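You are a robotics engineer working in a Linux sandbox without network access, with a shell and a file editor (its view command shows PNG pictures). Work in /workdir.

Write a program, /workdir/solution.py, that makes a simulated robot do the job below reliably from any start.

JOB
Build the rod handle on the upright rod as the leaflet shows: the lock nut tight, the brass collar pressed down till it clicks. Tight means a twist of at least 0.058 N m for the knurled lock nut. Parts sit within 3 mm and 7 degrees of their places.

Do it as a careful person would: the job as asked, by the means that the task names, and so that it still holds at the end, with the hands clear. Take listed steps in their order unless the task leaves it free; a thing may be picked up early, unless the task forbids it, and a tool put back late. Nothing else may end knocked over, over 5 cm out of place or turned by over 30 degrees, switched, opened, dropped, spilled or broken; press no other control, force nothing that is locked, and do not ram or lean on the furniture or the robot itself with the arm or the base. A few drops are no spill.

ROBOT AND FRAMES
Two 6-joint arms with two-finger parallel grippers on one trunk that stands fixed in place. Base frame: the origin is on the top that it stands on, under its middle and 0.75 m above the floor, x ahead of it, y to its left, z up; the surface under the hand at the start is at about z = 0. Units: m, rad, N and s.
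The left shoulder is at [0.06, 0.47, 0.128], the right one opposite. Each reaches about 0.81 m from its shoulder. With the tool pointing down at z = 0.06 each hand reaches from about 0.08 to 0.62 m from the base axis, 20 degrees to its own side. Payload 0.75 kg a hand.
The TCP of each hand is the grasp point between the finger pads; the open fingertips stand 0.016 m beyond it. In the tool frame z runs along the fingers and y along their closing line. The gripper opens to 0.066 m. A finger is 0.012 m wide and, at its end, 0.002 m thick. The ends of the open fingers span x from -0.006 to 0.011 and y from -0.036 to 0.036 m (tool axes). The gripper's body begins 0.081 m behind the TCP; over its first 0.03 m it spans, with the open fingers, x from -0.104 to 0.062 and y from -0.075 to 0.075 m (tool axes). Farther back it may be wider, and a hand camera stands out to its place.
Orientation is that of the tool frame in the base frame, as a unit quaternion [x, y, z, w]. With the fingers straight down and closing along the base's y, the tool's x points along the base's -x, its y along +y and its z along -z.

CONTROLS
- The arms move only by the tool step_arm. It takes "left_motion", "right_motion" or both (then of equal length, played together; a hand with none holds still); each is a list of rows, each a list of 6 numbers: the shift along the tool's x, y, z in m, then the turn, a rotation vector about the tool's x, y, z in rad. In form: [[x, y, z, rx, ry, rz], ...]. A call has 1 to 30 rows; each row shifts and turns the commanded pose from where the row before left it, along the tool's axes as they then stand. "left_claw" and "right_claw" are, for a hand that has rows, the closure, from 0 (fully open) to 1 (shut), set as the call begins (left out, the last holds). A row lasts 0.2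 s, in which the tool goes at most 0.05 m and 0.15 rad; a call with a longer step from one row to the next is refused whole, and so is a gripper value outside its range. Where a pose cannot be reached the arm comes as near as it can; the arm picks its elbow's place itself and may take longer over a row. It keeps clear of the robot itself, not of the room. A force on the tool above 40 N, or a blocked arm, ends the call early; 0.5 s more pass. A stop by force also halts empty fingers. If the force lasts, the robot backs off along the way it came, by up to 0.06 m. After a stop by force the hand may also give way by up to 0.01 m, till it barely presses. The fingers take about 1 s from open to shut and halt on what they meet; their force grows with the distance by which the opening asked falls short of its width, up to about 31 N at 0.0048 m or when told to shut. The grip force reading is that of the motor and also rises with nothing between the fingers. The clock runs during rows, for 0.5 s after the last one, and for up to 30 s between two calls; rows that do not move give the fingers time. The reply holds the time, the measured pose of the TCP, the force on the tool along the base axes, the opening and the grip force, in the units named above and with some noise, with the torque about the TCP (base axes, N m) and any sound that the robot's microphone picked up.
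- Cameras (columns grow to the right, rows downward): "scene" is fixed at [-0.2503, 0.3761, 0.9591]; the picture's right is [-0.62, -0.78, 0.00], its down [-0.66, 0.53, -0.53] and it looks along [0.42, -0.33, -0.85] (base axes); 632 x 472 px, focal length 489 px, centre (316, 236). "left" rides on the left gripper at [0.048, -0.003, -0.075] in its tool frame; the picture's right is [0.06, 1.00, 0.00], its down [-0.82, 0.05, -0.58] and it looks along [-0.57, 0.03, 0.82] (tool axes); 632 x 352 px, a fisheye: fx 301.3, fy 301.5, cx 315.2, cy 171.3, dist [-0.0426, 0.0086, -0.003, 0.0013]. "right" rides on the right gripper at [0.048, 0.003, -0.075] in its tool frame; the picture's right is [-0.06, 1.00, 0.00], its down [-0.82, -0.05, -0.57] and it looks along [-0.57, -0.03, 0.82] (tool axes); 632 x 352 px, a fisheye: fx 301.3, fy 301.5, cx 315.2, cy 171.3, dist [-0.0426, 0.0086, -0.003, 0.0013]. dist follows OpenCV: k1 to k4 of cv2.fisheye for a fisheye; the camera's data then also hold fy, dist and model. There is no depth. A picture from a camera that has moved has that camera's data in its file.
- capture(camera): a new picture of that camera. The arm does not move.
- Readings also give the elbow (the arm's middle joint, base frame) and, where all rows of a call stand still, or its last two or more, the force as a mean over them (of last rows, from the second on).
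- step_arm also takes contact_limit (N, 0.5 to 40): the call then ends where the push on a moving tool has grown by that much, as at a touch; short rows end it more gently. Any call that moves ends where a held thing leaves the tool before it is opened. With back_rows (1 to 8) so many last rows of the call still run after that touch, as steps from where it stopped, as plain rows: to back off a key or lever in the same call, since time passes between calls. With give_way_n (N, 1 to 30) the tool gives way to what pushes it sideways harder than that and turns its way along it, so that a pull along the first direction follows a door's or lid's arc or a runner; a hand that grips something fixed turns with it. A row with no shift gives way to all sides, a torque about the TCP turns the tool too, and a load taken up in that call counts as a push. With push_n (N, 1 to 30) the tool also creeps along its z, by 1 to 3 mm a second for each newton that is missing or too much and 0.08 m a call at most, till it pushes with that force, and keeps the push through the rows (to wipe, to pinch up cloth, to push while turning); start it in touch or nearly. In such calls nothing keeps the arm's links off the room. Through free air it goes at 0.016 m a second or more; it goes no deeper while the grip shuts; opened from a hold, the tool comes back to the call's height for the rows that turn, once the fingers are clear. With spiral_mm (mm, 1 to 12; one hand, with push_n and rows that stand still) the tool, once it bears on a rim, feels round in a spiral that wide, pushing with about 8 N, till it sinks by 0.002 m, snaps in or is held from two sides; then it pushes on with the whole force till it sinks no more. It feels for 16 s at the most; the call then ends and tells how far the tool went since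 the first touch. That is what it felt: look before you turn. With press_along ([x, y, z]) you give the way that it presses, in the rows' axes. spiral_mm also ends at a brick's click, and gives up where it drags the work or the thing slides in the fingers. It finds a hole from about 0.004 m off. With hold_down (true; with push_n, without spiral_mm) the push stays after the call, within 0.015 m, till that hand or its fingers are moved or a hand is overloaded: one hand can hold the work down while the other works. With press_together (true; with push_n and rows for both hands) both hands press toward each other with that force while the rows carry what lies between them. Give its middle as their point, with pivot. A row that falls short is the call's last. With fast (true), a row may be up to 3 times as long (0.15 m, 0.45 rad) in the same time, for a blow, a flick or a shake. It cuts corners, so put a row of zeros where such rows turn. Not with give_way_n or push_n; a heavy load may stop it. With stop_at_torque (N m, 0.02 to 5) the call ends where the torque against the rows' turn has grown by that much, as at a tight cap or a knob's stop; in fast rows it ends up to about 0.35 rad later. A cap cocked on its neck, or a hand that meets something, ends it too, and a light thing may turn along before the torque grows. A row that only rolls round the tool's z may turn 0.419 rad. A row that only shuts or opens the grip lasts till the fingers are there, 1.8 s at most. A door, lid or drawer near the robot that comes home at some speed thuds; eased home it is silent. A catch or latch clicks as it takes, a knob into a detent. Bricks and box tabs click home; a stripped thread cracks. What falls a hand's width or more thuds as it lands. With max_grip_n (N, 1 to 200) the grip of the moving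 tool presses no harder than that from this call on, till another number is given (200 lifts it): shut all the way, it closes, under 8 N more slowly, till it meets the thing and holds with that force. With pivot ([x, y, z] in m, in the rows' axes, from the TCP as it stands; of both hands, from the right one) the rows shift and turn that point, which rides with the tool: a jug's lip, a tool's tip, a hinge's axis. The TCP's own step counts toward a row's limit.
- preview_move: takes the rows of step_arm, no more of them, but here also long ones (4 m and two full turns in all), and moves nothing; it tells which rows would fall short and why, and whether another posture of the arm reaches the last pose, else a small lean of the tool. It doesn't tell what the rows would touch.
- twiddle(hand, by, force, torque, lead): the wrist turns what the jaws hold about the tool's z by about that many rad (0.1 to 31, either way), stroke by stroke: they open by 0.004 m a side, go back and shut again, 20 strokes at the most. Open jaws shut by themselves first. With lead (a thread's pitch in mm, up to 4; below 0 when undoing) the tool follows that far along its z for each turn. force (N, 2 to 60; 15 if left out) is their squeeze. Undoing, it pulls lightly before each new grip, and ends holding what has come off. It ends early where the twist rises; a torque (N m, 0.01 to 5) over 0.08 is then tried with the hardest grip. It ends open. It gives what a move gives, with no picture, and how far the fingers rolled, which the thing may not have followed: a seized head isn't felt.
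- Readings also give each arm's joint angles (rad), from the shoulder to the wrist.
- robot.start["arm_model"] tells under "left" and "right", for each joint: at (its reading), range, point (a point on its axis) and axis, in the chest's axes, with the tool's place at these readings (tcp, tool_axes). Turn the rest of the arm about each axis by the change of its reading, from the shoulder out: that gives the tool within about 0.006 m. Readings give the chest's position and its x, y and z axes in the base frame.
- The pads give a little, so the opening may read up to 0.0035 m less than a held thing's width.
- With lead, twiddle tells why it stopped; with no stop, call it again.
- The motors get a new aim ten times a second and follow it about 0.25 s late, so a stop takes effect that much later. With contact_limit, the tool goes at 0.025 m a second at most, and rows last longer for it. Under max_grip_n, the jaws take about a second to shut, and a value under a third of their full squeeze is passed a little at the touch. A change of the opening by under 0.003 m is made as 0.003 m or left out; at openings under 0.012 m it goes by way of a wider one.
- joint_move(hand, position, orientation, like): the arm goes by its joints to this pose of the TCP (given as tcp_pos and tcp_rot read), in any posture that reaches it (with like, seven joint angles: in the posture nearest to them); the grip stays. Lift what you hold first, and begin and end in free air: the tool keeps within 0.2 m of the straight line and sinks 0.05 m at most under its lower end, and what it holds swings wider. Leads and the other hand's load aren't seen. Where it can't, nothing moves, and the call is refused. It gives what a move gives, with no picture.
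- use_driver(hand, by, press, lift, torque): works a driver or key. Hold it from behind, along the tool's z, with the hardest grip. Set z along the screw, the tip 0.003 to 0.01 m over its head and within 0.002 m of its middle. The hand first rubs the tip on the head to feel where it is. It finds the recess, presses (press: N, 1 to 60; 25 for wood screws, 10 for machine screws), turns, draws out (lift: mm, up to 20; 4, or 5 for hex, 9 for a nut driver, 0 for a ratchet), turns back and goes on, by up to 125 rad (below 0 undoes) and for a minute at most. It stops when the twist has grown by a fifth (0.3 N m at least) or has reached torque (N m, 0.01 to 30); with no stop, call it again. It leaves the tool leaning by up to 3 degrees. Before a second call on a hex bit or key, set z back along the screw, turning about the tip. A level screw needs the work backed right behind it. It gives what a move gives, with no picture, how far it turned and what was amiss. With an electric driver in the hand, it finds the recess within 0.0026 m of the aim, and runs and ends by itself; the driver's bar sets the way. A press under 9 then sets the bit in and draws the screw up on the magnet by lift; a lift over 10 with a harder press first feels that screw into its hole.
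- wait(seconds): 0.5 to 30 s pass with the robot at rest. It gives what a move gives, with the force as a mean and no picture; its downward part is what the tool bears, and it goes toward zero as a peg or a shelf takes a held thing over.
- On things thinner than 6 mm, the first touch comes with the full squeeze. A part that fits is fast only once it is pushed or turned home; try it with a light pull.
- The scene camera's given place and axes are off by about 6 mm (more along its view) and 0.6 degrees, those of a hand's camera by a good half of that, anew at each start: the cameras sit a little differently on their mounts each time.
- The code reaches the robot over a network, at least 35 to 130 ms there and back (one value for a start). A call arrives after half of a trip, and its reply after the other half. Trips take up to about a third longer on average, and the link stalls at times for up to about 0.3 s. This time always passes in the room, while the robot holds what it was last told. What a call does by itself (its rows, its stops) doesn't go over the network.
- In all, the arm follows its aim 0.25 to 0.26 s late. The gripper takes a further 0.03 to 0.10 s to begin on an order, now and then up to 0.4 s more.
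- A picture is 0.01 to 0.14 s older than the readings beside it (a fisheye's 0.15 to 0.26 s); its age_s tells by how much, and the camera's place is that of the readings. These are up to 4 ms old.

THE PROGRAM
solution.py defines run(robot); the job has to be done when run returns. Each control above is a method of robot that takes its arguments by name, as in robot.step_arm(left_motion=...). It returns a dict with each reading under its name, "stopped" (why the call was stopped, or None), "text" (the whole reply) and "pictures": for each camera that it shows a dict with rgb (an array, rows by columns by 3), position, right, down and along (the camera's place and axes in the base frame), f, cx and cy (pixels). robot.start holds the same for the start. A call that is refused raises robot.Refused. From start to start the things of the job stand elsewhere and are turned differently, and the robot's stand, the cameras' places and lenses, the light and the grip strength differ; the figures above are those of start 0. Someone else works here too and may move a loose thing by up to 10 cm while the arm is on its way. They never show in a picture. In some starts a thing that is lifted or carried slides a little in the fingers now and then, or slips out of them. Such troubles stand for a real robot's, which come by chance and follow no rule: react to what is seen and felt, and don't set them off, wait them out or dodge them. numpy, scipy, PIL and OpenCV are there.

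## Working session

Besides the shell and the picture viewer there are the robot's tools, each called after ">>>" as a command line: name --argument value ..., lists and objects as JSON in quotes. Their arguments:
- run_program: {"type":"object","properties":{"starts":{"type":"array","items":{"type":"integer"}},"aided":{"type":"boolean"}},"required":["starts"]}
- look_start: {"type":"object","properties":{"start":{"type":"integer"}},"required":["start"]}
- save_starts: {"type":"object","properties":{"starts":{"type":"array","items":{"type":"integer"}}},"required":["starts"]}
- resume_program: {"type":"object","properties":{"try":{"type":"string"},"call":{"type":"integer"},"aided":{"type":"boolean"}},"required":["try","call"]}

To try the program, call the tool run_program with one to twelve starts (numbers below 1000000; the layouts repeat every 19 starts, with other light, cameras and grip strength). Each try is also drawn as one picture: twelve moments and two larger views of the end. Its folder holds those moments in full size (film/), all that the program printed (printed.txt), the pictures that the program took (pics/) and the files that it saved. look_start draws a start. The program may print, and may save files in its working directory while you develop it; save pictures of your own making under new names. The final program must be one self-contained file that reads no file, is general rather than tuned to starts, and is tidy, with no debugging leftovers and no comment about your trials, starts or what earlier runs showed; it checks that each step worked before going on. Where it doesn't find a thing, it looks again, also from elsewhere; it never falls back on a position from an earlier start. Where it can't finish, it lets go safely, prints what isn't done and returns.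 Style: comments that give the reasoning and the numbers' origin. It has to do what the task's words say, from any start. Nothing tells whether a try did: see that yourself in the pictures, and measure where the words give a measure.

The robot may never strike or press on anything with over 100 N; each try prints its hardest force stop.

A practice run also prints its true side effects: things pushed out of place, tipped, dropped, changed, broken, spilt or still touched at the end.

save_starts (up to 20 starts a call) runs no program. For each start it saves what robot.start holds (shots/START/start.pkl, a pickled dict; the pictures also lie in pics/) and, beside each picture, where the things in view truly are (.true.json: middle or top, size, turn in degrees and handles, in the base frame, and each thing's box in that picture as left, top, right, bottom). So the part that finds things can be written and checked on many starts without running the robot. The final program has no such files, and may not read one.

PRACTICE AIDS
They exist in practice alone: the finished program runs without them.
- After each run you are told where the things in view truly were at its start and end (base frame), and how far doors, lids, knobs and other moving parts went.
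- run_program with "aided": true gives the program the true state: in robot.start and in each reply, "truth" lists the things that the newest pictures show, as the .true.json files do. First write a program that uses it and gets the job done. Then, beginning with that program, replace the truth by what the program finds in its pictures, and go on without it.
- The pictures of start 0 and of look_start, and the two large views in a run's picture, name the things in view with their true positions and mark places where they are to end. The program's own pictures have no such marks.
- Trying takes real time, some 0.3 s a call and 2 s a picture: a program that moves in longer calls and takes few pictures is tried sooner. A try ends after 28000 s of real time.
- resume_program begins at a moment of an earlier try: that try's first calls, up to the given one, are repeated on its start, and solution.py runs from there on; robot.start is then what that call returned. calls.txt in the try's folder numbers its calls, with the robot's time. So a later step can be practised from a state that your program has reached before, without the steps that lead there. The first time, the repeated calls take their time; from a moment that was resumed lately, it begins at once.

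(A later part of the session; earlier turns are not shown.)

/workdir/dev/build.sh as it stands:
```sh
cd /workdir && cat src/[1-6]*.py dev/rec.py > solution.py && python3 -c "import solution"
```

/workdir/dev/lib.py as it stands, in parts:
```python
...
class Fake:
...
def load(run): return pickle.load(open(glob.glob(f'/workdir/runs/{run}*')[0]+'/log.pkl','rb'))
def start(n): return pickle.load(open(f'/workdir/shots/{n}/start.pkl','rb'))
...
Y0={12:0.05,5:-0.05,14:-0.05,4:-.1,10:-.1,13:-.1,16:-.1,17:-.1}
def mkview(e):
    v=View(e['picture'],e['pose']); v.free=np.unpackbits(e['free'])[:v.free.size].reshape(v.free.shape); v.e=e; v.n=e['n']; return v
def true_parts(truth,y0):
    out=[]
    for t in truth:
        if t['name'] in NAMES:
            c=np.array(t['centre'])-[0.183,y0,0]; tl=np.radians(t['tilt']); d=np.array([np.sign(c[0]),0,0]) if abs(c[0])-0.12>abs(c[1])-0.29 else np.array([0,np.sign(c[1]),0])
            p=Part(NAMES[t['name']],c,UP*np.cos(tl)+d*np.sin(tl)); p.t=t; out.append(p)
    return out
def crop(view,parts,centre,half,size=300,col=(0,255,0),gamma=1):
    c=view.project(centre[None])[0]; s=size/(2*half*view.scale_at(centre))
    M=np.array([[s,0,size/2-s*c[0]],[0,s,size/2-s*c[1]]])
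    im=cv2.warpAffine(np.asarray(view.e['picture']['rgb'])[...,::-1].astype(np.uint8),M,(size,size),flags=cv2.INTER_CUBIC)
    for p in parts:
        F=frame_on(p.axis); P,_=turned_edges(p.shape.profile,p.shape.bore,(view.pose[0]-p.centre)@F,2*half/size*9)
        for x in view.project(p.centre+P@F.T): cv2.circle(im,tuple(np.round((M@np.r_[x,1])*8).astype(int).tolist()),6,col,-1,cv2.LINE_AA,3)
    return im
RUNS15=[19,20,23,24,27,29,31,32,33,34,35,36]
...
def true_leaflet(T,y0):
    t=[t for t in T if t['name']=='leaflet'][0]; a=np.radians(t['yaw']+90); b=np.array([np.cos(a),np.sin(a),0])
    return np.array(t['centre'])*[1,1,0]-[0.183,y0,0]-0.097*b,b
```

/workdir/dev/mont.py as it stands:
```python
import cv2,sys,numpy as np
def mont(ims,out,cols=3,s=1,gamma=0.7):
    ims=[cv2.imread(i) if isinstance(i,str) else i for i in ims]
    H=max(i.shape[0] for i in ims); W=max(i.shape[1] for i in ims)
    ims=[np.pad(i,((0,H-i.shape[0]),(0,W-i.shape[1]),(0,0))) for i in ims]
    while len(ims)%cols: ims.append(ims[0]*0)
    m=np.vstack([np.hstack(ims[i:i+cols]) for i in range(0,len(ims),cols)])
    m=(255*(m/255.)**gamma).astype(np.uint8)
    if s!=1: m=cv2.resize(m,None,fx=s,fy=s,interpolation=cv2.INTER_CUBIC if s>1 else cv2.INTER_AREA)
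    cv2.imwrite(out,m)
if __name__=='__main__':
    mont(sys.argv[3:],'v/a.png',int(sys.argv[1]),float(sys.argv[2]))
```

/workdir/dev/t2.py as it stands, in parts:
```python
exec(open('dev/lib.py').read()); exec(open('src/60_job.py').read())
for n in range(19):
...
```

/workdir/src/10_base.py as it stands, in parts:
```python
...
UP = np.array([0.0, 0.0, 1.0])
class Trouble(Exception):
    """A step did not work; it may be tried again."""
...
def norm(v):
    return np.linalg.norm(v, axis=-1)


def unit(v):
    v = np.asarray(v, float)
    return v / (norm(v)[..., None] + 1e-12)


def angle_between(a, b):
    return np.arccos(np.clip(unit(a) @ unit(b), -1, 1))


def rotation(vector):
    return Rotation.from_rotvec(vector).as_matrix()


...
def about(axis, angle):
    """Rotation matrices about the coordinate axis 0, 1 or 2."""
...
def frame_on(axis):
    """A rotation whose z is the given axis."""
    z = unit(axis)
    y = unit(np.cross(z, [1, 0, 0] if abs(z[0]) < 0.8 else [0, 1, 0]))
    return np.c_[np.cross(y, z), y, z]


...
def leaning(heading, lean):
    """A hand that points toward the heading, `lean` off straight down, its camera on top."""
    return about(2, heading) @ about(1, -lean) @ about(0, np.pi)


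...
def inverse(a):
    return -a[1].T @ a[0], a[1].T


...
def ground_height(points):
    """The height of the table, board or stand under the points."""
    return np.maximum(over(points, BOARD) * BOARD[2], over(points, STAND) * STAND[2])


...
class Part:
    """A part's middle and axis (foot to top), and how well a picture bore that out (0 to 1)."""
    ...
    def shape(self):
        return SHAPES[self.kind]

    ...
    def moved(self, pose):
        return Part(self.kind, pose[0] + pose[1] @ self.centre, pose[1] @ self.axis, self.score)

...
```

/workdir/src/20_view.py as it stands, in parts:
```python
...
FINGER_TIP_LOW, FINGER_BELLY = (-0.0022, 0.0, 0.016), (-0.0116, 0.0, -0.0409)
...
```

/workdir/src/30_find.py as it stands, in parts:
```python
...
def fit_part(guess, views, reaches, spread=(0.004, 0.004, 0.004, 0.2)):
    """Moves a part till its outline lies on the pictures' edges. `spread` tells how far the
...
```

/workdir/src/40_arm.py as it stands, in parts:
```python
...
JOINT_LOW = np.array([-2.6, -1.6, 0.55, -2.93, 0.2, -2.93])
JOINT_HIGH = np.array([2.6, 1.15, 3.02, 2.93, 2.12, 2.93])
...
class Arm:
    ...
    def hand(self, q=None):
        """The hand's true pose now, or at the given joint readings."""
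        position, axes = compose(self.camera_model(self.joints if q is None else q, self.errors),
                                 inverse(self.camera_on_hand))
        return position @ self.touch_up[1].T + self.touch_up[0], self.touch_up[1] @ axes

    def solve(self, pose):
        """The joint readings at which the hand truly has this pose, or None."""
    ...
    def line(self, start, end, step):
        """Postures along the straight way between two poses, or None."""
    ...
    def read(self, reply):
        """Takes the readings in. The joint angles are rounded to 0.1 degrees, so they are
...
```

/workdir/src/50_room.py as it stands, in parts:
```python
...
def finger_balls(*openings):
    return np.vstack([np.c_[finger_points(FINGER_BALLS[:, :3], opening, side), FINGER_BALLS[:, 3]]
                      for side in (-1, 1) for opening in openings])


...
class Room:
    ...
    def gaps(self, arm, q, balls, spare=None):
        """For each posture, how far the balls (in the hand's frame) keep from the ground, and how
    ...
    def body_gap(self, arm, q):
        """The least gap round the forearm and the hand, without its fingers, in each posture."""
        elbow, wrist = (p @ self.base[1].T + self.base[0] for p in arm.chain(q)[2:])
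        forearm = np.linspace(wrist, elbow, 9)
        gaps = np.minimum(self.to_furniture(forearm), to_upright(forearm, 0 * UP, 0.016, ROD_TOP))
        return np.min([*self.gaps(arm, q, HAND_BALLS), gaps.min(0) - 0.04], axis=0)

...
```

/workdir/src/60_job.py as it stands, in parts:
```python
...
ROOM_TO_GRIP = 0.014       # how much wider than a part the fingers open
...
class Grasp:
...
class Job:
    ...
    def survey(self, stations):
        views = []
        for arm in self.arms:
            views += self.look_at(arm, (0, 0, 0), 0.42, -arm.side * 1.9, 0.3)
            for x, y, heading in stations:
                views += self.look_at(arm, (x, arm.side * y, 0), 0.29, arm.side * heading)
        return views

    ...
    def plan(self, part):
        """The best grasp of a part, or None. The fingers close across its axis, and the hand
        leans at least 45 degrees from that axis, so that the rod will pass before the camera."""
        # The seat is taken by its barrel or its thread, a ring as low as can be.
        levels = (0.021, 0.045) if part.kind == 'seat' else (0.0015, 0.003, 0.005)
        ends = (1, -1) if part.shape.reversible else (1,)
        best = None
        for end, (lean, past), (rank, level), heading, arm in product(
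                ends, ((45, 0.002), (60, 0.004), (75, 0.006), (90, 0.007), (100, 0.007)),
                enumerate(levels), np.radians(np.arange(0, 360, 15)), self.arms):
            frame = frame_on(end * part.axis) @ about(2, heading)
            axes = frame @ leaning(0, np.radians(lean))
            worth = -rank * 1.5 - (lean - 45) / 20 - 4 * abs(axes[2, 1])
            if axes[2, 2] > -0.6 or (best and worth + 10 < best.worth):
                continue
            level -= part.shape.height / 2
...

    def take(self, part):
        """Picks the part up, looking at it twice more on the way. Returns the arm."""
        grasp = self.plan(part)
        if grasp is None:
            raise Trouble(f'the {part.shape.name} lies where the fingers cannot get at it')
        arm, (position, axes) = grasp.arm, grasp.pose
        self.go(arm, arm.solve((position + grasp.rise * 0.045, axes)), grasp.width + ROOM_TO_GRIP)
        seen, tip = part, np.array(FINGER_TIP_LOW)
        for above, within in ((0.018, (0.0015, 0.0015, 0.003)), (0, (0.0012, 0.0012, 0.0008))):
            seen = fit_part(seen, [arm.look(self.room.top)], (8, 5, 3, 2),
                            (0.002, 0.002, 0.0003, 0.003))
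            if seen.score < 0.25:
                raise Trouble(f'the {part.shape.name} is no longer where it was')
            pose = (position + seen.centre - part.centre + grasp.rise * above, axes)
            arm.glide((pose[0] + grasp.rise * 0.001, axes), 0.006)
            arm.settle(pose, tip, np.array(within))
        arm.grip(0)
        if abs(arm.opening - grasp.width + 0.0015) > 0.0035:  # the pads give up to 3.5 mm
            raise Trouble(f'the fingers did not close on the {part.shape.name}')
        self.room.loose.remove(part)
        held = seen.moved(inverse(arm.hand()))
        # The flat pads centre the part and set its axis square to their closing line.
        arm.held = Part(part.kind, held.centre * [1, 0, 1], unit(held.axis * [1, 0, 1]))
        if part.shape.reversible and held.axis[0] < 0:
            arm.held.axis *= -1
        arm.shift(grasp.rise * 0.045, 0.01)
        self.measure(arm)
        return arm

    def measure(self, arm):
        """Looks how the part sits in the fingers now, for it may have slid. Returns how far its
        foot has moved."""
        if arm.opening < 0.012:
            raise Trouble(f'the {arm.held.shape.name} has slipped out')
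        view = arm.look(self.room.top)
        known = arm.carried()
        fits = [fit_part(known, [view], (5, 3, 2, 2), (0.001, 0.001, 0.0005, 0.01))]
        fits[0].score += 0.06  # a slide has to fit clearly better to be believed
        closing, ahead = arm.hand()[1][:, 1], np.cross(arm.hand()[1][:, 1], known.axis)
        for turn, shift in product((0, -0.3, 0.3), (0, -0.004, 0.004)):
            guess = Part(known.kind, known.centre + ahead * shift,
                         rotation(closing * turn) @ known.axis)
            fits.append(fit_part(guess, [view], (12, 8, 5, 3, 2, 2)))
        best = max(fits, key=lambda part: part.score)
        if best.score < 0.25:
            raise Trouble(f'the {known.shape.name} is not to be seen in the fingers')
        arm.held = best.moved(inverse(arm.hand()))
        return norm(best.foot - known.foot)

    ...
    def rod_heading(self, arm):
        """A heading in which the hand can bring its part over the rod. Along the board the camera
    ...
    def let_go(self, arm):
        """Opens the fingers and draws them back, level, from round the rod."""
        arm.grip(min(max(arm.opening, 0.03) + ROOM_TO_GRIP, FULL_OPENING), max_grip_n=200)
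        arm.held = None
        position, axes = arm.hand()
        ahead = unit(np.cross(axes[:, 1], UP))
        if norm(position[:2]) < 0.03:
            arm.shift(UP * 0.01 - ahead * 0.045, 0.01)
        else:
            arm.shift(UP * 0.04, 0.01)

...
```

```bash
cd /workdir; grep -v "look \|plan " runs/016_start9/debug.txt | cut -c1-200 | head -75
```

```text
[58 67s 133r]    stock [('cone', 1.47), ('pale', 1.65), ('seat', 1.51), ('pale', 1.52), ('dark', 1.76), ('rubber', 1.68), ('hood', 1.5), ('pale', 1.7), ('dark', 1.78), ('nut', 1.61), ('dark', 1.79), (
[65 98s 164r]    stock [('rubber', 1.69), ('pale', 1.72)] 13
[65 98s 164r]    SINGLED rubber [ 25.3 194.1  17.1] tilt 0.0 score 1.69 err [0.3 0.1 1.1] true tilt 0 yaw -106.0
[69 104s 172r]    settle True [ 0.5 -1.1  2.6]
[73 107s 178r]    settle True [-0.4  0.1  0.2]
[77 112s 188r]    measure moved 2.0 lean 39 op 28.6 rubber [ 25.7 194.4  60.2] tilt 6.2 score 0.73 err [-1.3  0.4 -1.8] true tilt 1 yaw -107.0
[80 116s 195r]    measure moved 0.2 lean 39 op 28.6 rubber [ 13.1  35.7 265.6] tilt 0.5 score 0.76 err [ 0.1 -0.3 -1.4] true tilt 6 yaw -36.0
[83 118s 199r]    measure moved 2.5 lean 45 op 28.6 rubber [  7.3  25.6 255.7] tilt 6.3 score 0.74 err [0.3 0.6 1.7] true tilt 6 yaw -36.0
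[86 121s 204r]    measure moved 0.1 lean 45 op 28.6 rubber [  8.6  24.2 253.7] tilt 0.3 score 0.77 err [-0.4  0.2  0.7] true tilt 1 yaw -36.0
[87 122s 206r]       foot [  0.6   0.2 245.4] [-3.5, 9.6, -3.5]
[88 123s 207r]       foot [  0.6  -1.2 242.5] [1.5, -2.1, 5.7]
[89 124s 208r]       foot [  0.2  -0.3 239.7] [1.0, -4.1, 6.0]
[90 124s 209r]       foot [  0.1   0.4 242.2] [-1.7, 2.5, -8.8]
[90 124s 209r]    settle True [0.1 0.4 0.2]
[91 125s 210r]       foot [ -1.3  -0.2 240.6] [5.9, -14.0, 5.3]
[92 126s 211r]       foot [ -0.3  -0.4 239.2] [7.5, -12.7, 3.9]
[93 127s 212r]       foot [  0.1  -0.4 236.7] [4.7, -4.2, 14.4]
[94 128s 213r]       foot [  0.   -0.6 236.7] [3.9, -2.7, 13.8]
[95 128s 216r]       foot [ -0.1  -0.2 236.5] [-0.5, -1.2, 9.8]
[97 130s 221r]    measure moved 0.0 lean 45 op 28.6 rubber [  0.1   0.6 237.4] tilt 0.5 score 0.81 err [0.1 0.6 1.4] true tilt 1 yaw -36.0
[99 132s 224r]       foot [  0.1  -0.3 249.2] [-1.8, 2.5, -8.5]
[101 133s 227r]    measure moved 0.1 lean 45 op 28.6 rubber [  0.4  -0.4 256.6] tilt 0.3 score 0.78 err [-0.6  0.6  1.6] true tilt 1 yaw -36.0
[102 134s 228r]       foot [  0.6  -0.4 246. ] [6.9, -14.6, 6.2]
[103 134s 228r]       foot [  1.1   0.1 243.7] [0.8, -1.6, 4.9]
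[104 135s 229r]       foot [ -0.3   0.2 241.6] [2.2, -1.4, 6.1]
[104 135s 229r]    settle True [-0.3  0.2 -0.4]
[105 136s 230r]       foot [  0.3  -0.3 237.1] [6.9, -14.0, 5.2]
[106 137s 232r]       foot [ -0.4   0.  236.4] [6.5, -14.6, 5.1]
[107 138s 234r]       foot [ -0.    0.6 235.7] [-6.6, 11.4, -7.2]
[108 138s 235r]       foot [  0.    0.1 235. ] [-2.0, 9.6, -0.1]
[109 139s 237r]       foot [  0.2   0.1 232.4] [1.5, -0.9, 5.9]
[110 140s 239r]       foot [  0.2   0.4 228.8] [-0.4, -3.0, 7.9]
[111 141s 241r]       foot [  0.1   0.2 224.5] [-0.1, 0.5, 2.6]
[113 142s 245r]    measure moved 0.0 lean 45 op 28.6 rubber [  0.1   0.2 229.8] tilt 0.6 score 0.79 err [0.1 0.2 1.8] true tilt 1 yaw -36.0
[114 147s 256r]       foot [ 0.9  1.1 43.1] [0.9, -4.6, 6.2]
[118 153s 267r] on rod [(-13.2, 0.05), (-4.6, 0.13), (-3.5, 0.12), (-1.6, 0.13), (-0.8, 0.12), (0.5, 0.09), (4.6, 0.04), (9.5, 0.05), (10.5, 0.06), (14.3, 0.04), (18.6, 0.03), (19.9, 0.04), (23.8, 0.0
[118 153s 267r]    MOVED rod stand [ 0.183 -0.021  0.134] -90.0 10
[118 153s 267r] STACK -0.0015877040337377996 [('rubber', array([ 0., 14., 52.]), 10, [0.043, 0.062])]
[118 153s 269r] TROUBLE Traceback (most recent call last):
  File "solution.py", line 1499, in run
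    job.put_on(kind, foot)
    ~~~~~~~~~~^^^^^^^^^^^^
  File "solution.py", line 1421, in put_on
    arm = self.take(self.single_out(kind))
                    ~~~~~~~~~~~~~~~^^^^^^
  File "solution.py", line 1576, in g
    r = f(self, *a, **k); after(self, r, *a, **k); return r
  File "solution.py", line 1231, in single_out
    self.look_at(arm, part.centre, distance, arm.side * heading, 0.4)]
    ~~~~~~~~~~~~^^^^^^^^^^^^^^^^^^^^^^^^^^^^^^^^^^^^^^^^^^^^^^^^^^^^^
  File "solution.py", line 1179, in look_at
    self.go(arm, q, FULL_OPENING)
    ~~~~~~~^^^^^^^^^^^^^^^^^^^^^^
  File "solution.py", line 1161, in go
    self.room.travel(arm, posture, **({} if opening is None else arm.claw(opening)))
    ~~~~~~~~~~~~~~~~^^^^^^^^^^^^^^^^^^^^^^^^^^^^^^^^^^^^^^^^^^^^^^^^^^^^^^^^^^^^^^^^
  File "solution.py", line 1089, in travel
    corners = self.route(arm, goal)
  File "solution.py", line 1071, in route
    raise Trouble('there is no free way')
<run_path>.Trouble: there is no free way

[120 158s 283r] TROUBLE Traceback (most recent call last):
  File "solution.py", line 1499, in run
    job.put_on(kind, foot)
    ~~~~~~~~~~^^^^^^^^^^^^
  File "solution.py", line 1421, in put_on
    arm = self.take(self.single_out(kind))
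                    ~~~~~~~~~~~~~~~^^^^^^
  File "solution.py", line 1576, in g
    r = f(self, *a, **k); after(self, r, *a, **k); return r
  File "solution.py", line 1231, in single_out
    self.look_at(arm, part.centre, distance, arm.side * heading, 0.4)]
    ~~~~~~~~~~~~^^^^^^^^^^^^^^^^^^^^^^^^^^^^^^^^^^^^^^^^^^^^^^^^^^^^^
  File "solution.py", line 1179, in look_at
```

```bash
cd /workdir && for n in 9 11 19 31; do grep "^\[" runs/016_start$n/debug.txt | tail -1 | cut -c1-60; done; grep -h "foot\|measure\|MOVED" runs/016_start19/debug.txt | head -22 | cut -c1-170;  grep -h "foot\|measure\|MOVED" runs/016_start11/debug.txt | head -42 | cut -c1-170; cat > dev/c1.py <<'E'
exec(open('/workdir/dev/lib.py').read())
ims=[]
for a in sys.argv[1:]:
    run,ns=a.split(':'); L=load(run)
    for n in map(int,ns.split(',')):
        e=[e for e in L if e['call']=='view' and e['n']==n][0]; v=mkview(e); f=[Part(*x['part']) for x in L if x['call']=='fit' and x['n']==n]
        ims.append(crop(v,f,f[0].centre,0.028+(f[0].kind=='seat')*0.02,400))
mont(ims,'v/a.png',4,1,0.6)
E
python3 dev/c1.py 016_start9:77,80,83,97
```

```text
[265 308s 582r] TROUBLE Traceback (most recent call last):
[381 450s 801r] TROUBLE Traceback (most recent call last):
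[194 250s 447r] TROUBLE Traceback (most recent call last):
[236 267s 478r] TROUBLE Traceback (most recent call last):
[80 114s 187r]    measure moved 0.3 lean 45 op 29.5 rubber [ 21.4 210.4  60.1] tilt 0.5 score 0.77 err [0.4 0.4 0.1] true tilt 0 yaw -93.0
[83 119s 194r]    measure moved 0.2 lean 45 op 29.5 rubber [ 11.8  36.5 263.3] tilt 0.0 score 0.81 err [-0.2  0.5  0.3] true tilt 0 yaw -23.0
[86 121s 198r]    measure moved 0.1 lean 44 op 29.5 rubber [  7.6  23.6 256.4] tilt 0.4 score 0.85 err [0.6 0.6 0.4] true tilt 1 yaw -23.0
[87 122s 200r]       foot [  0.1   0.1 243.4] [-5.4, 12.0, -6.3]
[88 123s 201r]       foot [  0.5   0.7 238.8] [5.3, -12.9, 5.5]
[89 124s 202r]       foot [  0.1   0.5 236.1] [5.9, -12.5, 4.9]
[90 124s 203r]       foot [  0.1  -0.1 233.5] [3.5, 2.2, 7.8]
[91 125s 205r]       foot [ -0.2  -0.1 231.7] [2.5, 1.5, 8.5]
[92 126s 206r]       foot [  0.   -0.2 227.5] [0.2, 2.1, 5.0]
[93 127s 208r]       foot [  0.2   0.2 223.4] [5.4, -9.5, 4.5]
[95 128s 212r]    measure moved 0.0 lean 44 op 29.5 rubber [  0.    0.4 229.4] tilt 0.2 score 0.81 err [0.  0.4 0.4] true tilt 1 yaw -23.0
[96 134s 224r]       foot [ 0.2  0.6 39. ] [-0.2, -1.0, 7.0]
[100 139s 235r]    MOVED rod stand [ 0.183 -0.021  0.134] -90.0 10
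    job.put_on(kind, foot)
[108 154s 263r]    MOVED rod stand [ 0.183 -0.001  0.125] -90.0 0
[120 167s 281r]    measure moved 0.8 lean 45 op 28.6 pale [ 82.1 241.3  60.1] tilt 0.3 score 0.81 err [ 0.1 -0.7 -0.9] true tilt 0 yaw -12.0
[123 171s 288r]    measure moved 0.4 lean 45 op 28.6 pale [ 11.9  36.8 266.1] tilt 0.1 score 0.87 err [-0.1 -0.2  0.1] true tilt 1 yaw 58.0
[126 173s 293r]    measure moved 0.1 lean 45 op 28.6 pale [  7.3  24.8 254.7] tilt 0.2 score 0.88 err [ 0.3 -0.2  0.7] true tilt 1 yaw 59.0
[127 175s 294r]       foot [  0.3   0.3 244.4] [-5.5, 12.6, -5.7]
[128 176s 295r]       foot [ -0.1   0.  241.3] [1.5, -1.8, 5.6]
[129 176s 296r]       foot [  0.6   0.3 237. ] [6.4, -13.5, 4.5]
[130 177s 297r]       foot [  0.6   0.  235.6] [-0.1, -1.9, 7.2]
[76 109s 188r]    measure moved 2.8 lean 40 op 28.8 rubber [ 19.2 245.1  58.8] tilt 4.9 score 0.76 err [-0.8  1.1 -2.2] true tilt 1 yaw -175.0
[79 113s 194r]    measure moved 0.2 lean 40 op 28.8 rubber [  9.9  34.  270.5] tilt 0.8 score 0.82 err [-0.1  0.  -0.5] true tilt 5 yaw -105.0
[82 115s 200r]    measure moved 0.0 lean 40 op 28.8 rubber [  7.7  22.5 256.8] tilt 0.7 score 0.74 err [-0.3 -0.5 -1.2] true tilt 4 yaw -104.0
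[83 117s 202r]       foot [ -0.1   0.7 247.1] [-4.1, 12.9, -6.0]
[84 118s 203r]       foot [ -0.6  -0.4 243. ] [1.4, -1.4, 5.9]
[85 118s 204r]       foot [ -0.3  -0.7 240.2] [0.8, -1.8, 6.5]
[86 119s 205r]       foot [  1.2  -0.3 237.4] [1.1, -2.0, 6.2]
[87 120s 206r]       foot [  0.5   0.  235.1] [1.7, -1.7, 6.3]
[88 121s 208r]       foot [ -0.2  -0.3 230.7] [7.2, -15.0, 4.7]
[89 122s 210r]       foot [ -0.2  -0.3 226.6] [-0.1, -2.6, 5.3]
[90 122s 212r]       foot [ -0.2  -0.4 224.6] [1.9, -2.8, 7.9]
[92 124s 216r]    measure moved 0.2 lean 40 op 28.8 rubber [  0.   -0.5 230.5] tilt 0.4 score 0.86 err [ 0.  -0.5 -0.5] true tilt 4 yaw -104.0
[93 127s 223r]       foot [ -0.1  -1.  139.9] [3.1, -7.5, 8.4]
[97 131s 231r]    MOVED rod stand [ 0.183 -0.001  0.125] -90.0 1
[103 140s 245r]    MOVED rod stand [0.183 0.    0.125] -90.0 0
[119 156s 266r]    measure moved 0.5 lean 45 op 28.0 pale [ 95.3 -65.3  52.5] tilt 0.7 score 0.80 err [-0.7 -0.3 -2.5] true tilt 0 yaw 158.0
[122 161s 273r]    measure moved 0.3 lean 45 op 28.0 pale [  6.8  43.1 270.2] tilt 0.7 score 0.81 err [-0.2  0.1  0.2] true tilt 1 yaw -178.0
[125 163s 278r]    measure moved 0.2 lean 45 op 28.0 pale [  6.3  25.9 259.4] tilt 0.8 score 0.78 err [0.3 0.9 0.4] true tilt 1 yaw -177.0
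[126 164s 279r]       foot [ -1.   -1.5 244.2] [-4.0, 11.6, -4.1]
[127 165s 280r]       foot [  0.5  -0.7 240. ] [-1.9, 1.0, 2.1]
[128 166s 281r]       foot [  0.9  -0.9 241.9] [1.0, -1.5, -5.3]
[129 167s 282r]       foot [  1.2  -0.7 243.2] [-1.3, 0.5, -6.9]
[130 168s 283r]       foot [ -0.7   0.4 241.3] [6.0, -12.3, 2.9]
[131 168s 284r]       foot [ -0.7   0.3 241.4] [2.4, -2.9, -1.7]
[132 169s 285r]       foot [ -0.3   0.2 241.6] [3.3, -5.9, -0.3]
[133 170s 286r]       foot [  0.8  -0.6 240.9] [6.5, -12.1, 5.3]
[134 171s 287r]       foot [  0.3   0.4 237.4] [7.5, -12.9, 3.7]
[135 172s 288r]       foot [  0.1   0.4 234.1] [-1.0, -0.2, 4.8]
[136 172s 289r]       foot [  0.2   0.7 230.3] [0.7, -3.9, 6.3]
[137 173s 292r]       foot [  0.4   0.6 224.2] [0.9, 0.1, 2.1]
[139 174s 296r]    measure moved 1.9 lean 39 op 28.0 pale [  0.1  -0.2 228.2] tilt 5.3 score 0.78 err [ 0.1 -0.2 -0.8] true tilt 1 yaw -178.0
[140 178s 302r]       foot [ -0.   -0.3 139.3] [1.4, -3.4, 6.7]
[144 182s 311r]    MOVED rod stand [ 0.183 -0.002  0.126] -90.0 1
[150 191s 325r]    MOVED rod stand [0.183 0.    0.125] -90.0 0
[161 204s 348r]    measure moved 2.0 lean 40 op 27.7 pale [116.5 225.   61.9] tilt 5.6 score 0.89 err [-0.5  0.  -1.1] true tilt 3 yaw -126.0
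[164 208s 357r]    measure moved 0.1 lean 40 op 27.7 pale [ 10.2  33.8 268.8] tilt 0.6 score 0.90 err [ 0.2 -0.2 -0.2] true tilt 3 yaw -72.0
[167 211s 362r]    measure moved 0.0 lean 40 op 27.7 pale [  8.3  25.7 252.1] tilt 0.4 score 0.89 err [ 0.3 -0.3  0.1] true tilt 3 yaw -71.0
[168 212s 364r]       foot [  1.2  -0.1 244.9] [-5.5, 11.6, -5.6]
[169 213s 366r]       foot [  0.2   0.1 240.7] [3.3, -3.6, 6.0]
[170 214s 367r]       foot [  0.9   0.  236.2] [6.4, -14.5, 4.4]
[171 215s 369r]       foot [  0.3  -0.6 233.1] [1.0, -1.0, 6.4]
[172 216s 371r]       foot [  0.2  -0.7 229.3] [1.3, -0.8, 6.2]
```

View /workdir/v/a.png

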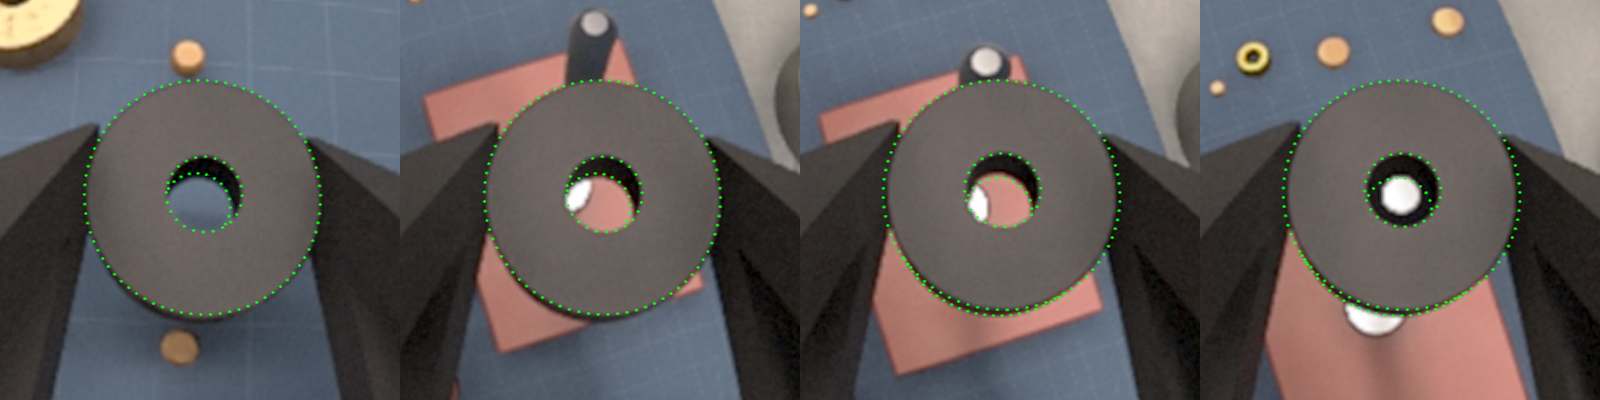

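```bash
cd /workdir && cat > dev/c2.py <<'E'
exec(open('/workdir/dev/lib.py').read())
L=load('007_start9'); ims=[]; seen={}
for e in L:
    if e['call']=='view' and e['held']:
        p=Part(*e['held']).moved(e['hand'])
        if 0.015<norm(p.centre[:2])<0.031 and p.kind not in seen:
            seen[p.kind]=1; ims.append(crop(mkview(e),[p],p.centre+p.axis*p.shape.height/3,0.02,600))
mont(ims,'v/a.png',3,1,0.5)
E
python3 dev/c2.py
```

```text
(no output)
```

View /workdir/v/a.png

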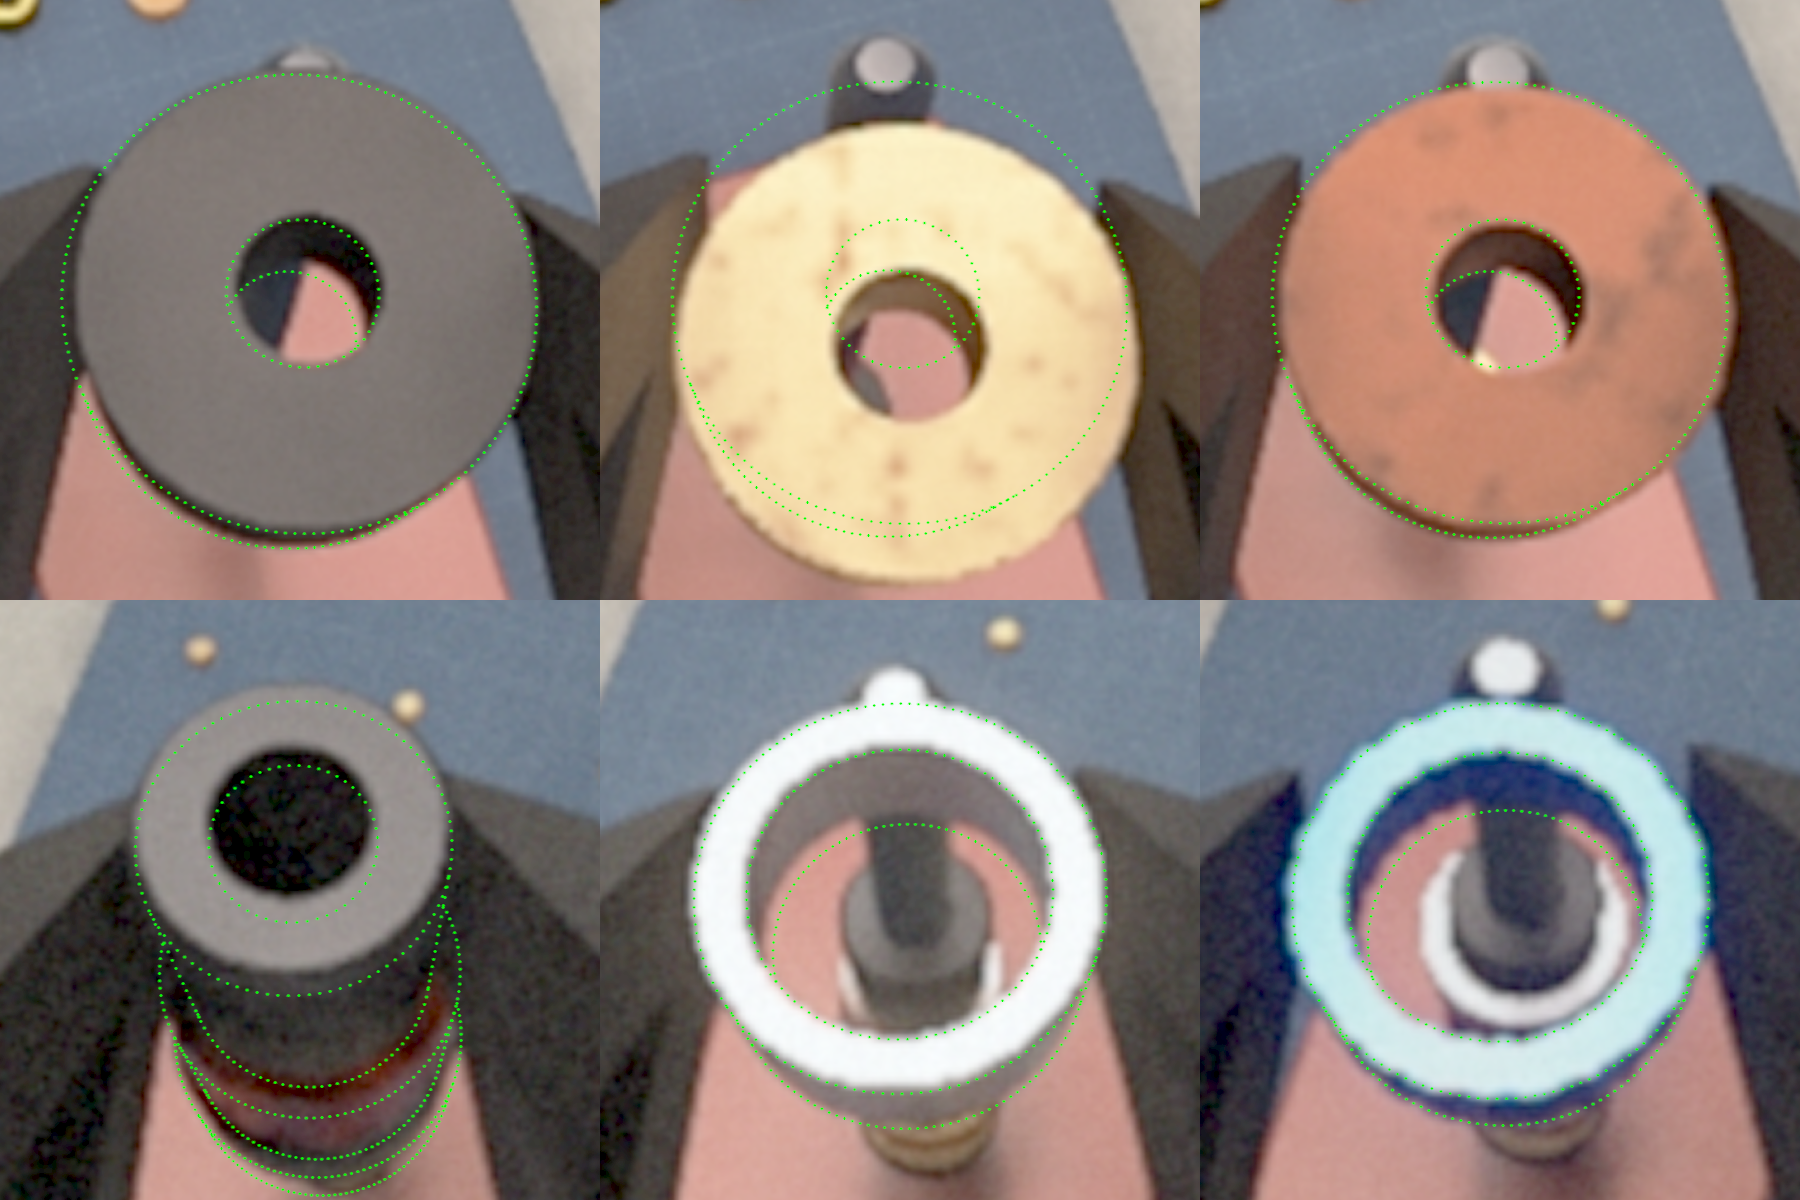

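```bash
cd /workdir && cat > dev/c3.py <<'E'
exec(open('/workdir/dev/lib.py').read())
D=[]
for run in ['007_start9','016_start9','016_start11','016_start19','016_start31']:
    L=load(run); first=None
    for e in L:
        if e['call']!='view': continue
        if not e['held']: first=None; continue
        if first is None: first=e['held'][2]
        p=Part(e['held'][0],e['held'][1],first).moved(e['hand'])
        if norm(p.centre[:2])>0.015 and e['truth']:
            T=[t for t in true_parts(e['truth'],0.05*('31' in run)) if t.kind==p.kind]
            if T: D.append((e,p,min(T,key=lambda t:norm(t.centre-p.centre))))
for g in (1,2.2):
    R={}
    for e,p,t in D:
        v=mkview(e)
        if g!=1: v.image=cv2.GaussianBlur(255*(np.asarray(e['picture']['rgb'],np.float32)/255)**g,(0,0),0.7)*3
        f=fit_part(p,[v],(12,8,5,3,2,2),(0.003,0.003,0.003,0.01)); f2=fit_part(f,[v],(3,2,2,2))
        a=f2.moved(inverse(e['hand'])).axis; b=p.moved(inverse(e['hand'])).axis
        R.setdefault(p.kind,[]).append([np.degrees(np.arctan2(a[0],-a[2])-np.arctan2(b[0],-b[2])),np.degrees(a[1]),(f.centre-t.centre)[2]*1e3,f.score,f2.score])
    for k,r in R.items(): print(g,k,len(r),np.median(r,0).round(2),np.std(r,0).round(2))
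E
python3 dev/c3.py
```

```text
1 rubber 16 [-0.55  0.11  0.65  0.72  0.73] [1.24 0.97 0.58 0.04 0.03]
1 pale 36 [-0.61 -0.07  0.41  0.78  0.8 ] [1.56 0.94 0.62 0.04 0.04]
1 dark 12 [-0.32 -0.03  0.67  0.8   0.8 ] [0.44 0.38 0.58 0.02 0.02]
1 seat 3 [ 0.59 -0.06 -0.72  0.62  0.64] [0.29 0.2  0.57 0.04 0.03]
1 hood 3 [-1.04  0.29  0.05  0.64  0.61] [0.26 0.77 0.35 0.02 0.03]
1 nut 3 [-1.42 -0.55  0.35  0.69  0.7 ] [0.39 1.96 0.1  0.   0.02]
2.2 rubber 16 [ 0.9  -0.04  1.14  0.7   0.74] [0.72 0.71 0.68 0.03 0.03]
2.2 pale 36 [ 0.21 -0.08  0.08  0.71  0.75] [1.78 0.87 0.75 0.04 0.03]
2.2 dark 12 [0.54 0.71 0.44 0.7  0.73] [0.58 0.41 0.61 0.04 0.03]
2.2 seat 3 [ 0.55  0.01 -0.48  0.46  0.49] [0.17 0.01 0.65 0.02 0.03]
2.2 hood 3 [-1.43  0.24  1.29  0.52  0.6 ] [0.27 0.38 0.41 0.01 0.02]
2.2 nut 3 [0.98 0.42 0.99 0.55 0.58] [0.98 1.54 0.22 0.01 0.02]
```

```bash
cd /workdir && python3 - <<'E'
s=open('src/60_job.py').read()
s=s.replace("ahead = unit(np.cross(axes[:, 1], UP))","ahead = unit(np.cross(UP, axes[:, 1]))")
a=s.index("        fits = [fit_part(known, [view], (5, 3, 2, 2)"); b=s.index("        if best.score < 0.25:\n            raise Trouble(f'the {known")
s=s[:a]+'''        best = fit_part(known, [view], (12, 8, 5, 3, 2, 2), (0.003, 0.003, 0.001, 0.005))
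        turned = fit_part(best, [view], (4, 3, 2, 2))
        if angle_between(turned.axis, best.axis) > 0.05 and turned.score > best.score + 0.04:
            best = turned  # one picture gives a turn only to about 0.02 rad
        if best.score < 0.5:  # a good fit scores 0.6 to 0.9
            closing = arm.hand()[1][:, 1]
            for turn, shift in product((0, -0.3, 0.3, -0.6, 0.6), (0, -0.005, 0.005)):
                guess = Part(known.kind, known.centre + np.cross(closing, known.axis) * shift,
                             rotation(closing * turn) @ known.axis)
                other = fit_part(guess, [view], (12, 8, 5, 3, 2, 2))
                best = other if other.score > best.score + 0.08 else best
'''+s[b:]
a=s.index("        best = None\n        for end"); b=s.index("    def take(self")
s=s[:a]+'''        options = []
        for end, (lean, past), (rank, level), heading, arm in product(
                ends, ((45, 0.002), (60, 0.004), (75, 0.006), (90, 0.007), (100, 0.007)),
                enumerate(levels), np.radians(np.arange(0, 360, 15)), self.arms):
            frame = frame_on(end * part.axis) @ about(2, heading)
            axes = frame @ leaning(0, np.radians(lean))
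            level -= part.shape.height / 2
            pose = (part.centre + frame @ [past, 0, level] - axes @ FINGER_TIP_LOW, axes)
            q = arm.solve(pose) if axes[2, 2] < -0.6 else None
            if q is not None:
                # Best is a level closing line, and a posture far from the joints' limits and
                # near those in which the arm was calibrated.
                worth = (-1.5 * rank - (lean - 45) / 20 - 4 * abs(axes[2, 1])
                         - 15 * max(0.2 - np.minimum(q - JOINT_LOW, JOINT_HIGH - q).min(), 0)
                         - 0.7 * abs(q[2:] - [1.7, 0.4, 1.2, 1.6]).sum())
                options.append(Grasp(worth, arm, pose, unit(UP - axes[2, 1] * axes[:, 1]),
                                     2 * np.interp(level, *part.shape.profile.T)))
        best = None
        for grasp in sorted(options, key=lambda grasp: -grasp.worth):
            if best and grasp.worth < best.worth:
                break
            arm, (position, axes) = grasp.arm, grasp.pose
            way = arm.line((position + grasp.rise * 0.06, axes), grasp.pose, 0.016)
            if way is None:
                continue
            fingers = finger_balls(*(grasp.width + np.linspace(0, ROOM_TO_GRIP, 3)))
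            ground, others = self.room.gaps(arm, way, fingers, spare=part)
            # Enough is 1.7 mm under the fingertips, 5 mm beside them and 12 mm round the hand.
            gap = min(ground.min() / 0.0017, others.min() / 0.005,
                      self.room.body_gap(arm, way).min() / 0.012, 1)
            grasp.worth -= 10 * (1 - gap)
            if gap > 0.25 and (best is None or grasp.worth > best.worth):
                best = grasp
        return best

'''+s[b:]
open('src/60_job.py','w').write(s)
s=open('src/10_base.py').read()
s=s.replace('''    """A rotation whose z is the given axis."""
    z = unit(axis)
    y = unit(np.cross(z, [1, 0, 0] if abs(z[0]) < 0.8 else [0, 1, 0]))
    return np.c_[np.cross(y, z), y, z]
''','''    """A rotation whose z is the given axis and whose y is level."""
    return about(2, np.arctan2(axis[1], axis[0])) @ about(1, np.arctan2(norm(axis[:2]), axis[2]))
''')
open('src/10_base.py','w').write(s)
E
sh dev/build.sh
cat > dev/c4.py <<'E'
exec(open('/workdir/dev/lib.py').read()); exec(open('/workdir/src/60_job.py').read())
import time
for n in range(19):
    y0=Y0.get(n,0); T={}
    for f in glob.glob(f'shots/{n}/**/*.true.json',recursive=True):
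        J=json.load(open(f)); J=J.get('things',J) if isinstance(J,dict) else J
        for t in J: T[(t['name'],tuple(t['centre']))]=t
    T=list(T.values())
    if n+19 in RUNS15: T=survey(n+19,'01[5]')[1]
    job=Job(Fake(start(n))); job.room.base=(np.array([-0.183,-y0,0]),np.eye(3))
    for a in job.arms: a.base=job.room.base
    job.room.leaflet=true_leaflet(T,y0); job.room.loose=P=true_parts(T,y0); t0=time.time(); out=[]
    for p in P:
        if p.kind=='seat' and p.t['tilt']>80: p.axis=unit([1,0,-0.07])
        if not p.t['tilt']: p.centre[2]=ground_height(p.centre)+p.shape.height/2
        g=job.plan(p)
        if g is None: out.append(f'   NONE {p.kind} {p.centre} {p.t["tilt"]}'); continue
        h=p.moved(inverse(g.pose)); g.arm.held=h
        try: hd=job.rod_heading(g.arm)
        except Trouble: hd=None
        g.arm.held=None
        if g.worth<-3.5 or hd is None or abs(hd)!=1.92: out.append(f'   {p.kind} {p.centre} tilt {p.t["tilt"]} {g.arm.name} worth {g.worth:.1f} lean {np.degrees(np.arctan2(h.axis[0],-h.axis[2])):.0f} lvl {(FINGER_TIP_LOW-h.foot)@h.axis*1e3:.1f} z {g.pose[1][:,2].round(2)} roll {g.pose[1][2,1]:.2f} q {g.arm.solve(g.pose).round(1)} gaps {(np.r_[np.ravel(job.room.gaps(g.arm,g.arm.solve(g.pose)[None],finger_balls(g.width,g.width+0.007,g.width+0.014),p)),job.room.body_gap(g.arm,g.arm.solve(g.pose)[None])]*1e3).round(1)} {hd}')
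    print(n,len(P),round(time.time()-t0,1)); print('\n'.join(out),end='\n'*bool(out))
E
python3 dev/c4.py
```

```text
0 13 1.1
   pale [ 0.125 -0.031  0.014] tilt 39 right worth -4.0 lean 45 lvl 1.5 z [ 0.09  0.18 -0.98] roll -0.16 q [ 1.   0.5  1.6  0.   0.9 -2.3] gaps [ 2.  14.8 24.5] 1.92
   seat [ 0.151 -0.203  0.021] tilt 74 right worth -5.4 lean 75 lvl 21.0 z [ 0.02 -0.   -1.  ] roll 0.00 q [ 0.8  0.2  1.9 -0.   0.9 -2.3] gaps [11.9 26.4 11.4] 1.92
1 13 1.2
2 13 1.0
   pale [0.133 0.246 0.012] tilt 22 left worth -3.8 lean 45 lvl 1.5 z [ 0.3   0.35 -0.89] roll -0.19 q [ 1.   0.3  2.1 -0.5  1.  -1.4] gaps [ 2.6 40.3 46.4] -1.92
3 13 1.1
   pale [0.129 0.183 0.012] tilt 28 left worth -3.6 lean 45 lvl 1.5 z [ 0.29 -0.   -0.96] roll 0.00 q [ 1.   0.2  2.1 -0.4  0.7 -1.9] gaps [ 7.  21.4 69.6] -1.92
4 13 1.3
5 13 1.2
6 13 1.1
   cone [ 0.129 -0.235  0.016] tilt 32 right worth -3.8 lean 45 lvl 1.5 z [ 0.22 -0.   -0.97] roll 0.00 q [ 0.9  0.1  2.2 -0.3  0.7 -2.1] gaps [ 5.5 66.7 65.2] 1.92
7 13 1.3
   dark [0.125 0.21  0.014] tilt 36 left worth -3.6 lean 45 lvl 1.5 z [ 0.16 -0.   -0.99] roll 0.00 q [ 0.9  0.2  2.1 -0.2  0.8 -2.1] gaps [ 3.3 52.3 69.6] -1.92
8 13 1.1
9 13 1.1
10 13 1.2
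   seat [ 0.183 -0.18   0.012] tilt 94 right worth -4.9 lean 75 lvl 21.0 z [-0.33 -0.   -0.95] roll 0.00 q [ 0.5  0.4  1.8  0.2  1.3 -2.7] gaps [ 3.8 42.8 15.8] 1.92
11 13 1.3
12 13 1.3
   seat [ 0.185 -0.066  0.012] tilt 94 right worth -5.8 lean 90 lvl 21.0 z [-0.07 -0.   -1.  ] roll 0.00 q [ 1.   0.8  1.   0.1  1.4 -2.2] gaps [ 5.2 50.  28. ] 1.92
   dark [0.127 0.222 0.013] tilt 32 left worth -3.9 lean 45 lvl 1.5 z [ 0.22 -0.   -0.97] roll 0.00 q [ 0.8  0.   2.3 -0.3  0.7 -2.2] gaps [ 5.5 47.1 69.6] -1.92
   cone [0.128 0.039 0.017] tilt 37 left worth -4.1 lean 45 lvl 1.5 z [ 0.12 -0.18 -0.98] roll 0.16 q [ 1.   0.4  1.8 -0.   0.8 -2.3] gaps [ 2.3 51.2 46.7] -1.92
13 13 1.4
   pale [-0.16    0.181   0.0063] tilt 0 left worth -4.0 lean 45 lvl 1.5 z [ 0.35 -0.61 -0.71] roll 0.00 q [ 2.   0.2  2.4 -1.5  0.6 -0.9] gaps [ 1.9  6.9 16. ] -1.92
   cone [ 0.133 -0.019  0.015] tilt 24 left worth -4.7 lean 45 lvl 1.5 z [ 0.27 -0.35 -0.9 ] roll 0.20 q [ 1.2  0.8  1.  -0.2  0.8 -2.3] gaps [ 1.8 20.7 26.1] -1.92
14 13 1.4
   cone [ 0.137 -0.222  0.015] tilt 21 right worth -7.2 lean 45 lvl 3.0 z [ 0.08  0.61 -0.79] roll -0.31 q [0.3 0.1 2.5 1.1 0.7 1.6] gaps [ 1.3 10.6  8.3] 1.92
15 13 1.2
16 13 1.1
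   seat [ 0.203 -0.019  0.012] tilt 94 right worth -5.4 lean 90 lvl 21.0 z [-0.07 -0.   -1.  ] roll 0.00 q [ 0.8  0.6  1.4  0.1  1.2 -2.3] gaps [ 5.2 17.3 15.7] 1.92
17 13 1.2
   pale [ 0.13  -0.043  0.012] tilt 26 right worth -6.9 lean 45 lvl 1.5 z [ 0.33 -0.   -0.95] roll 0.00 q [ 1.1  0.3  2.  -0.4  0.8 -1.8] gaps [ 7.1 38.   7.8] 1.92
18 12 1.0
```

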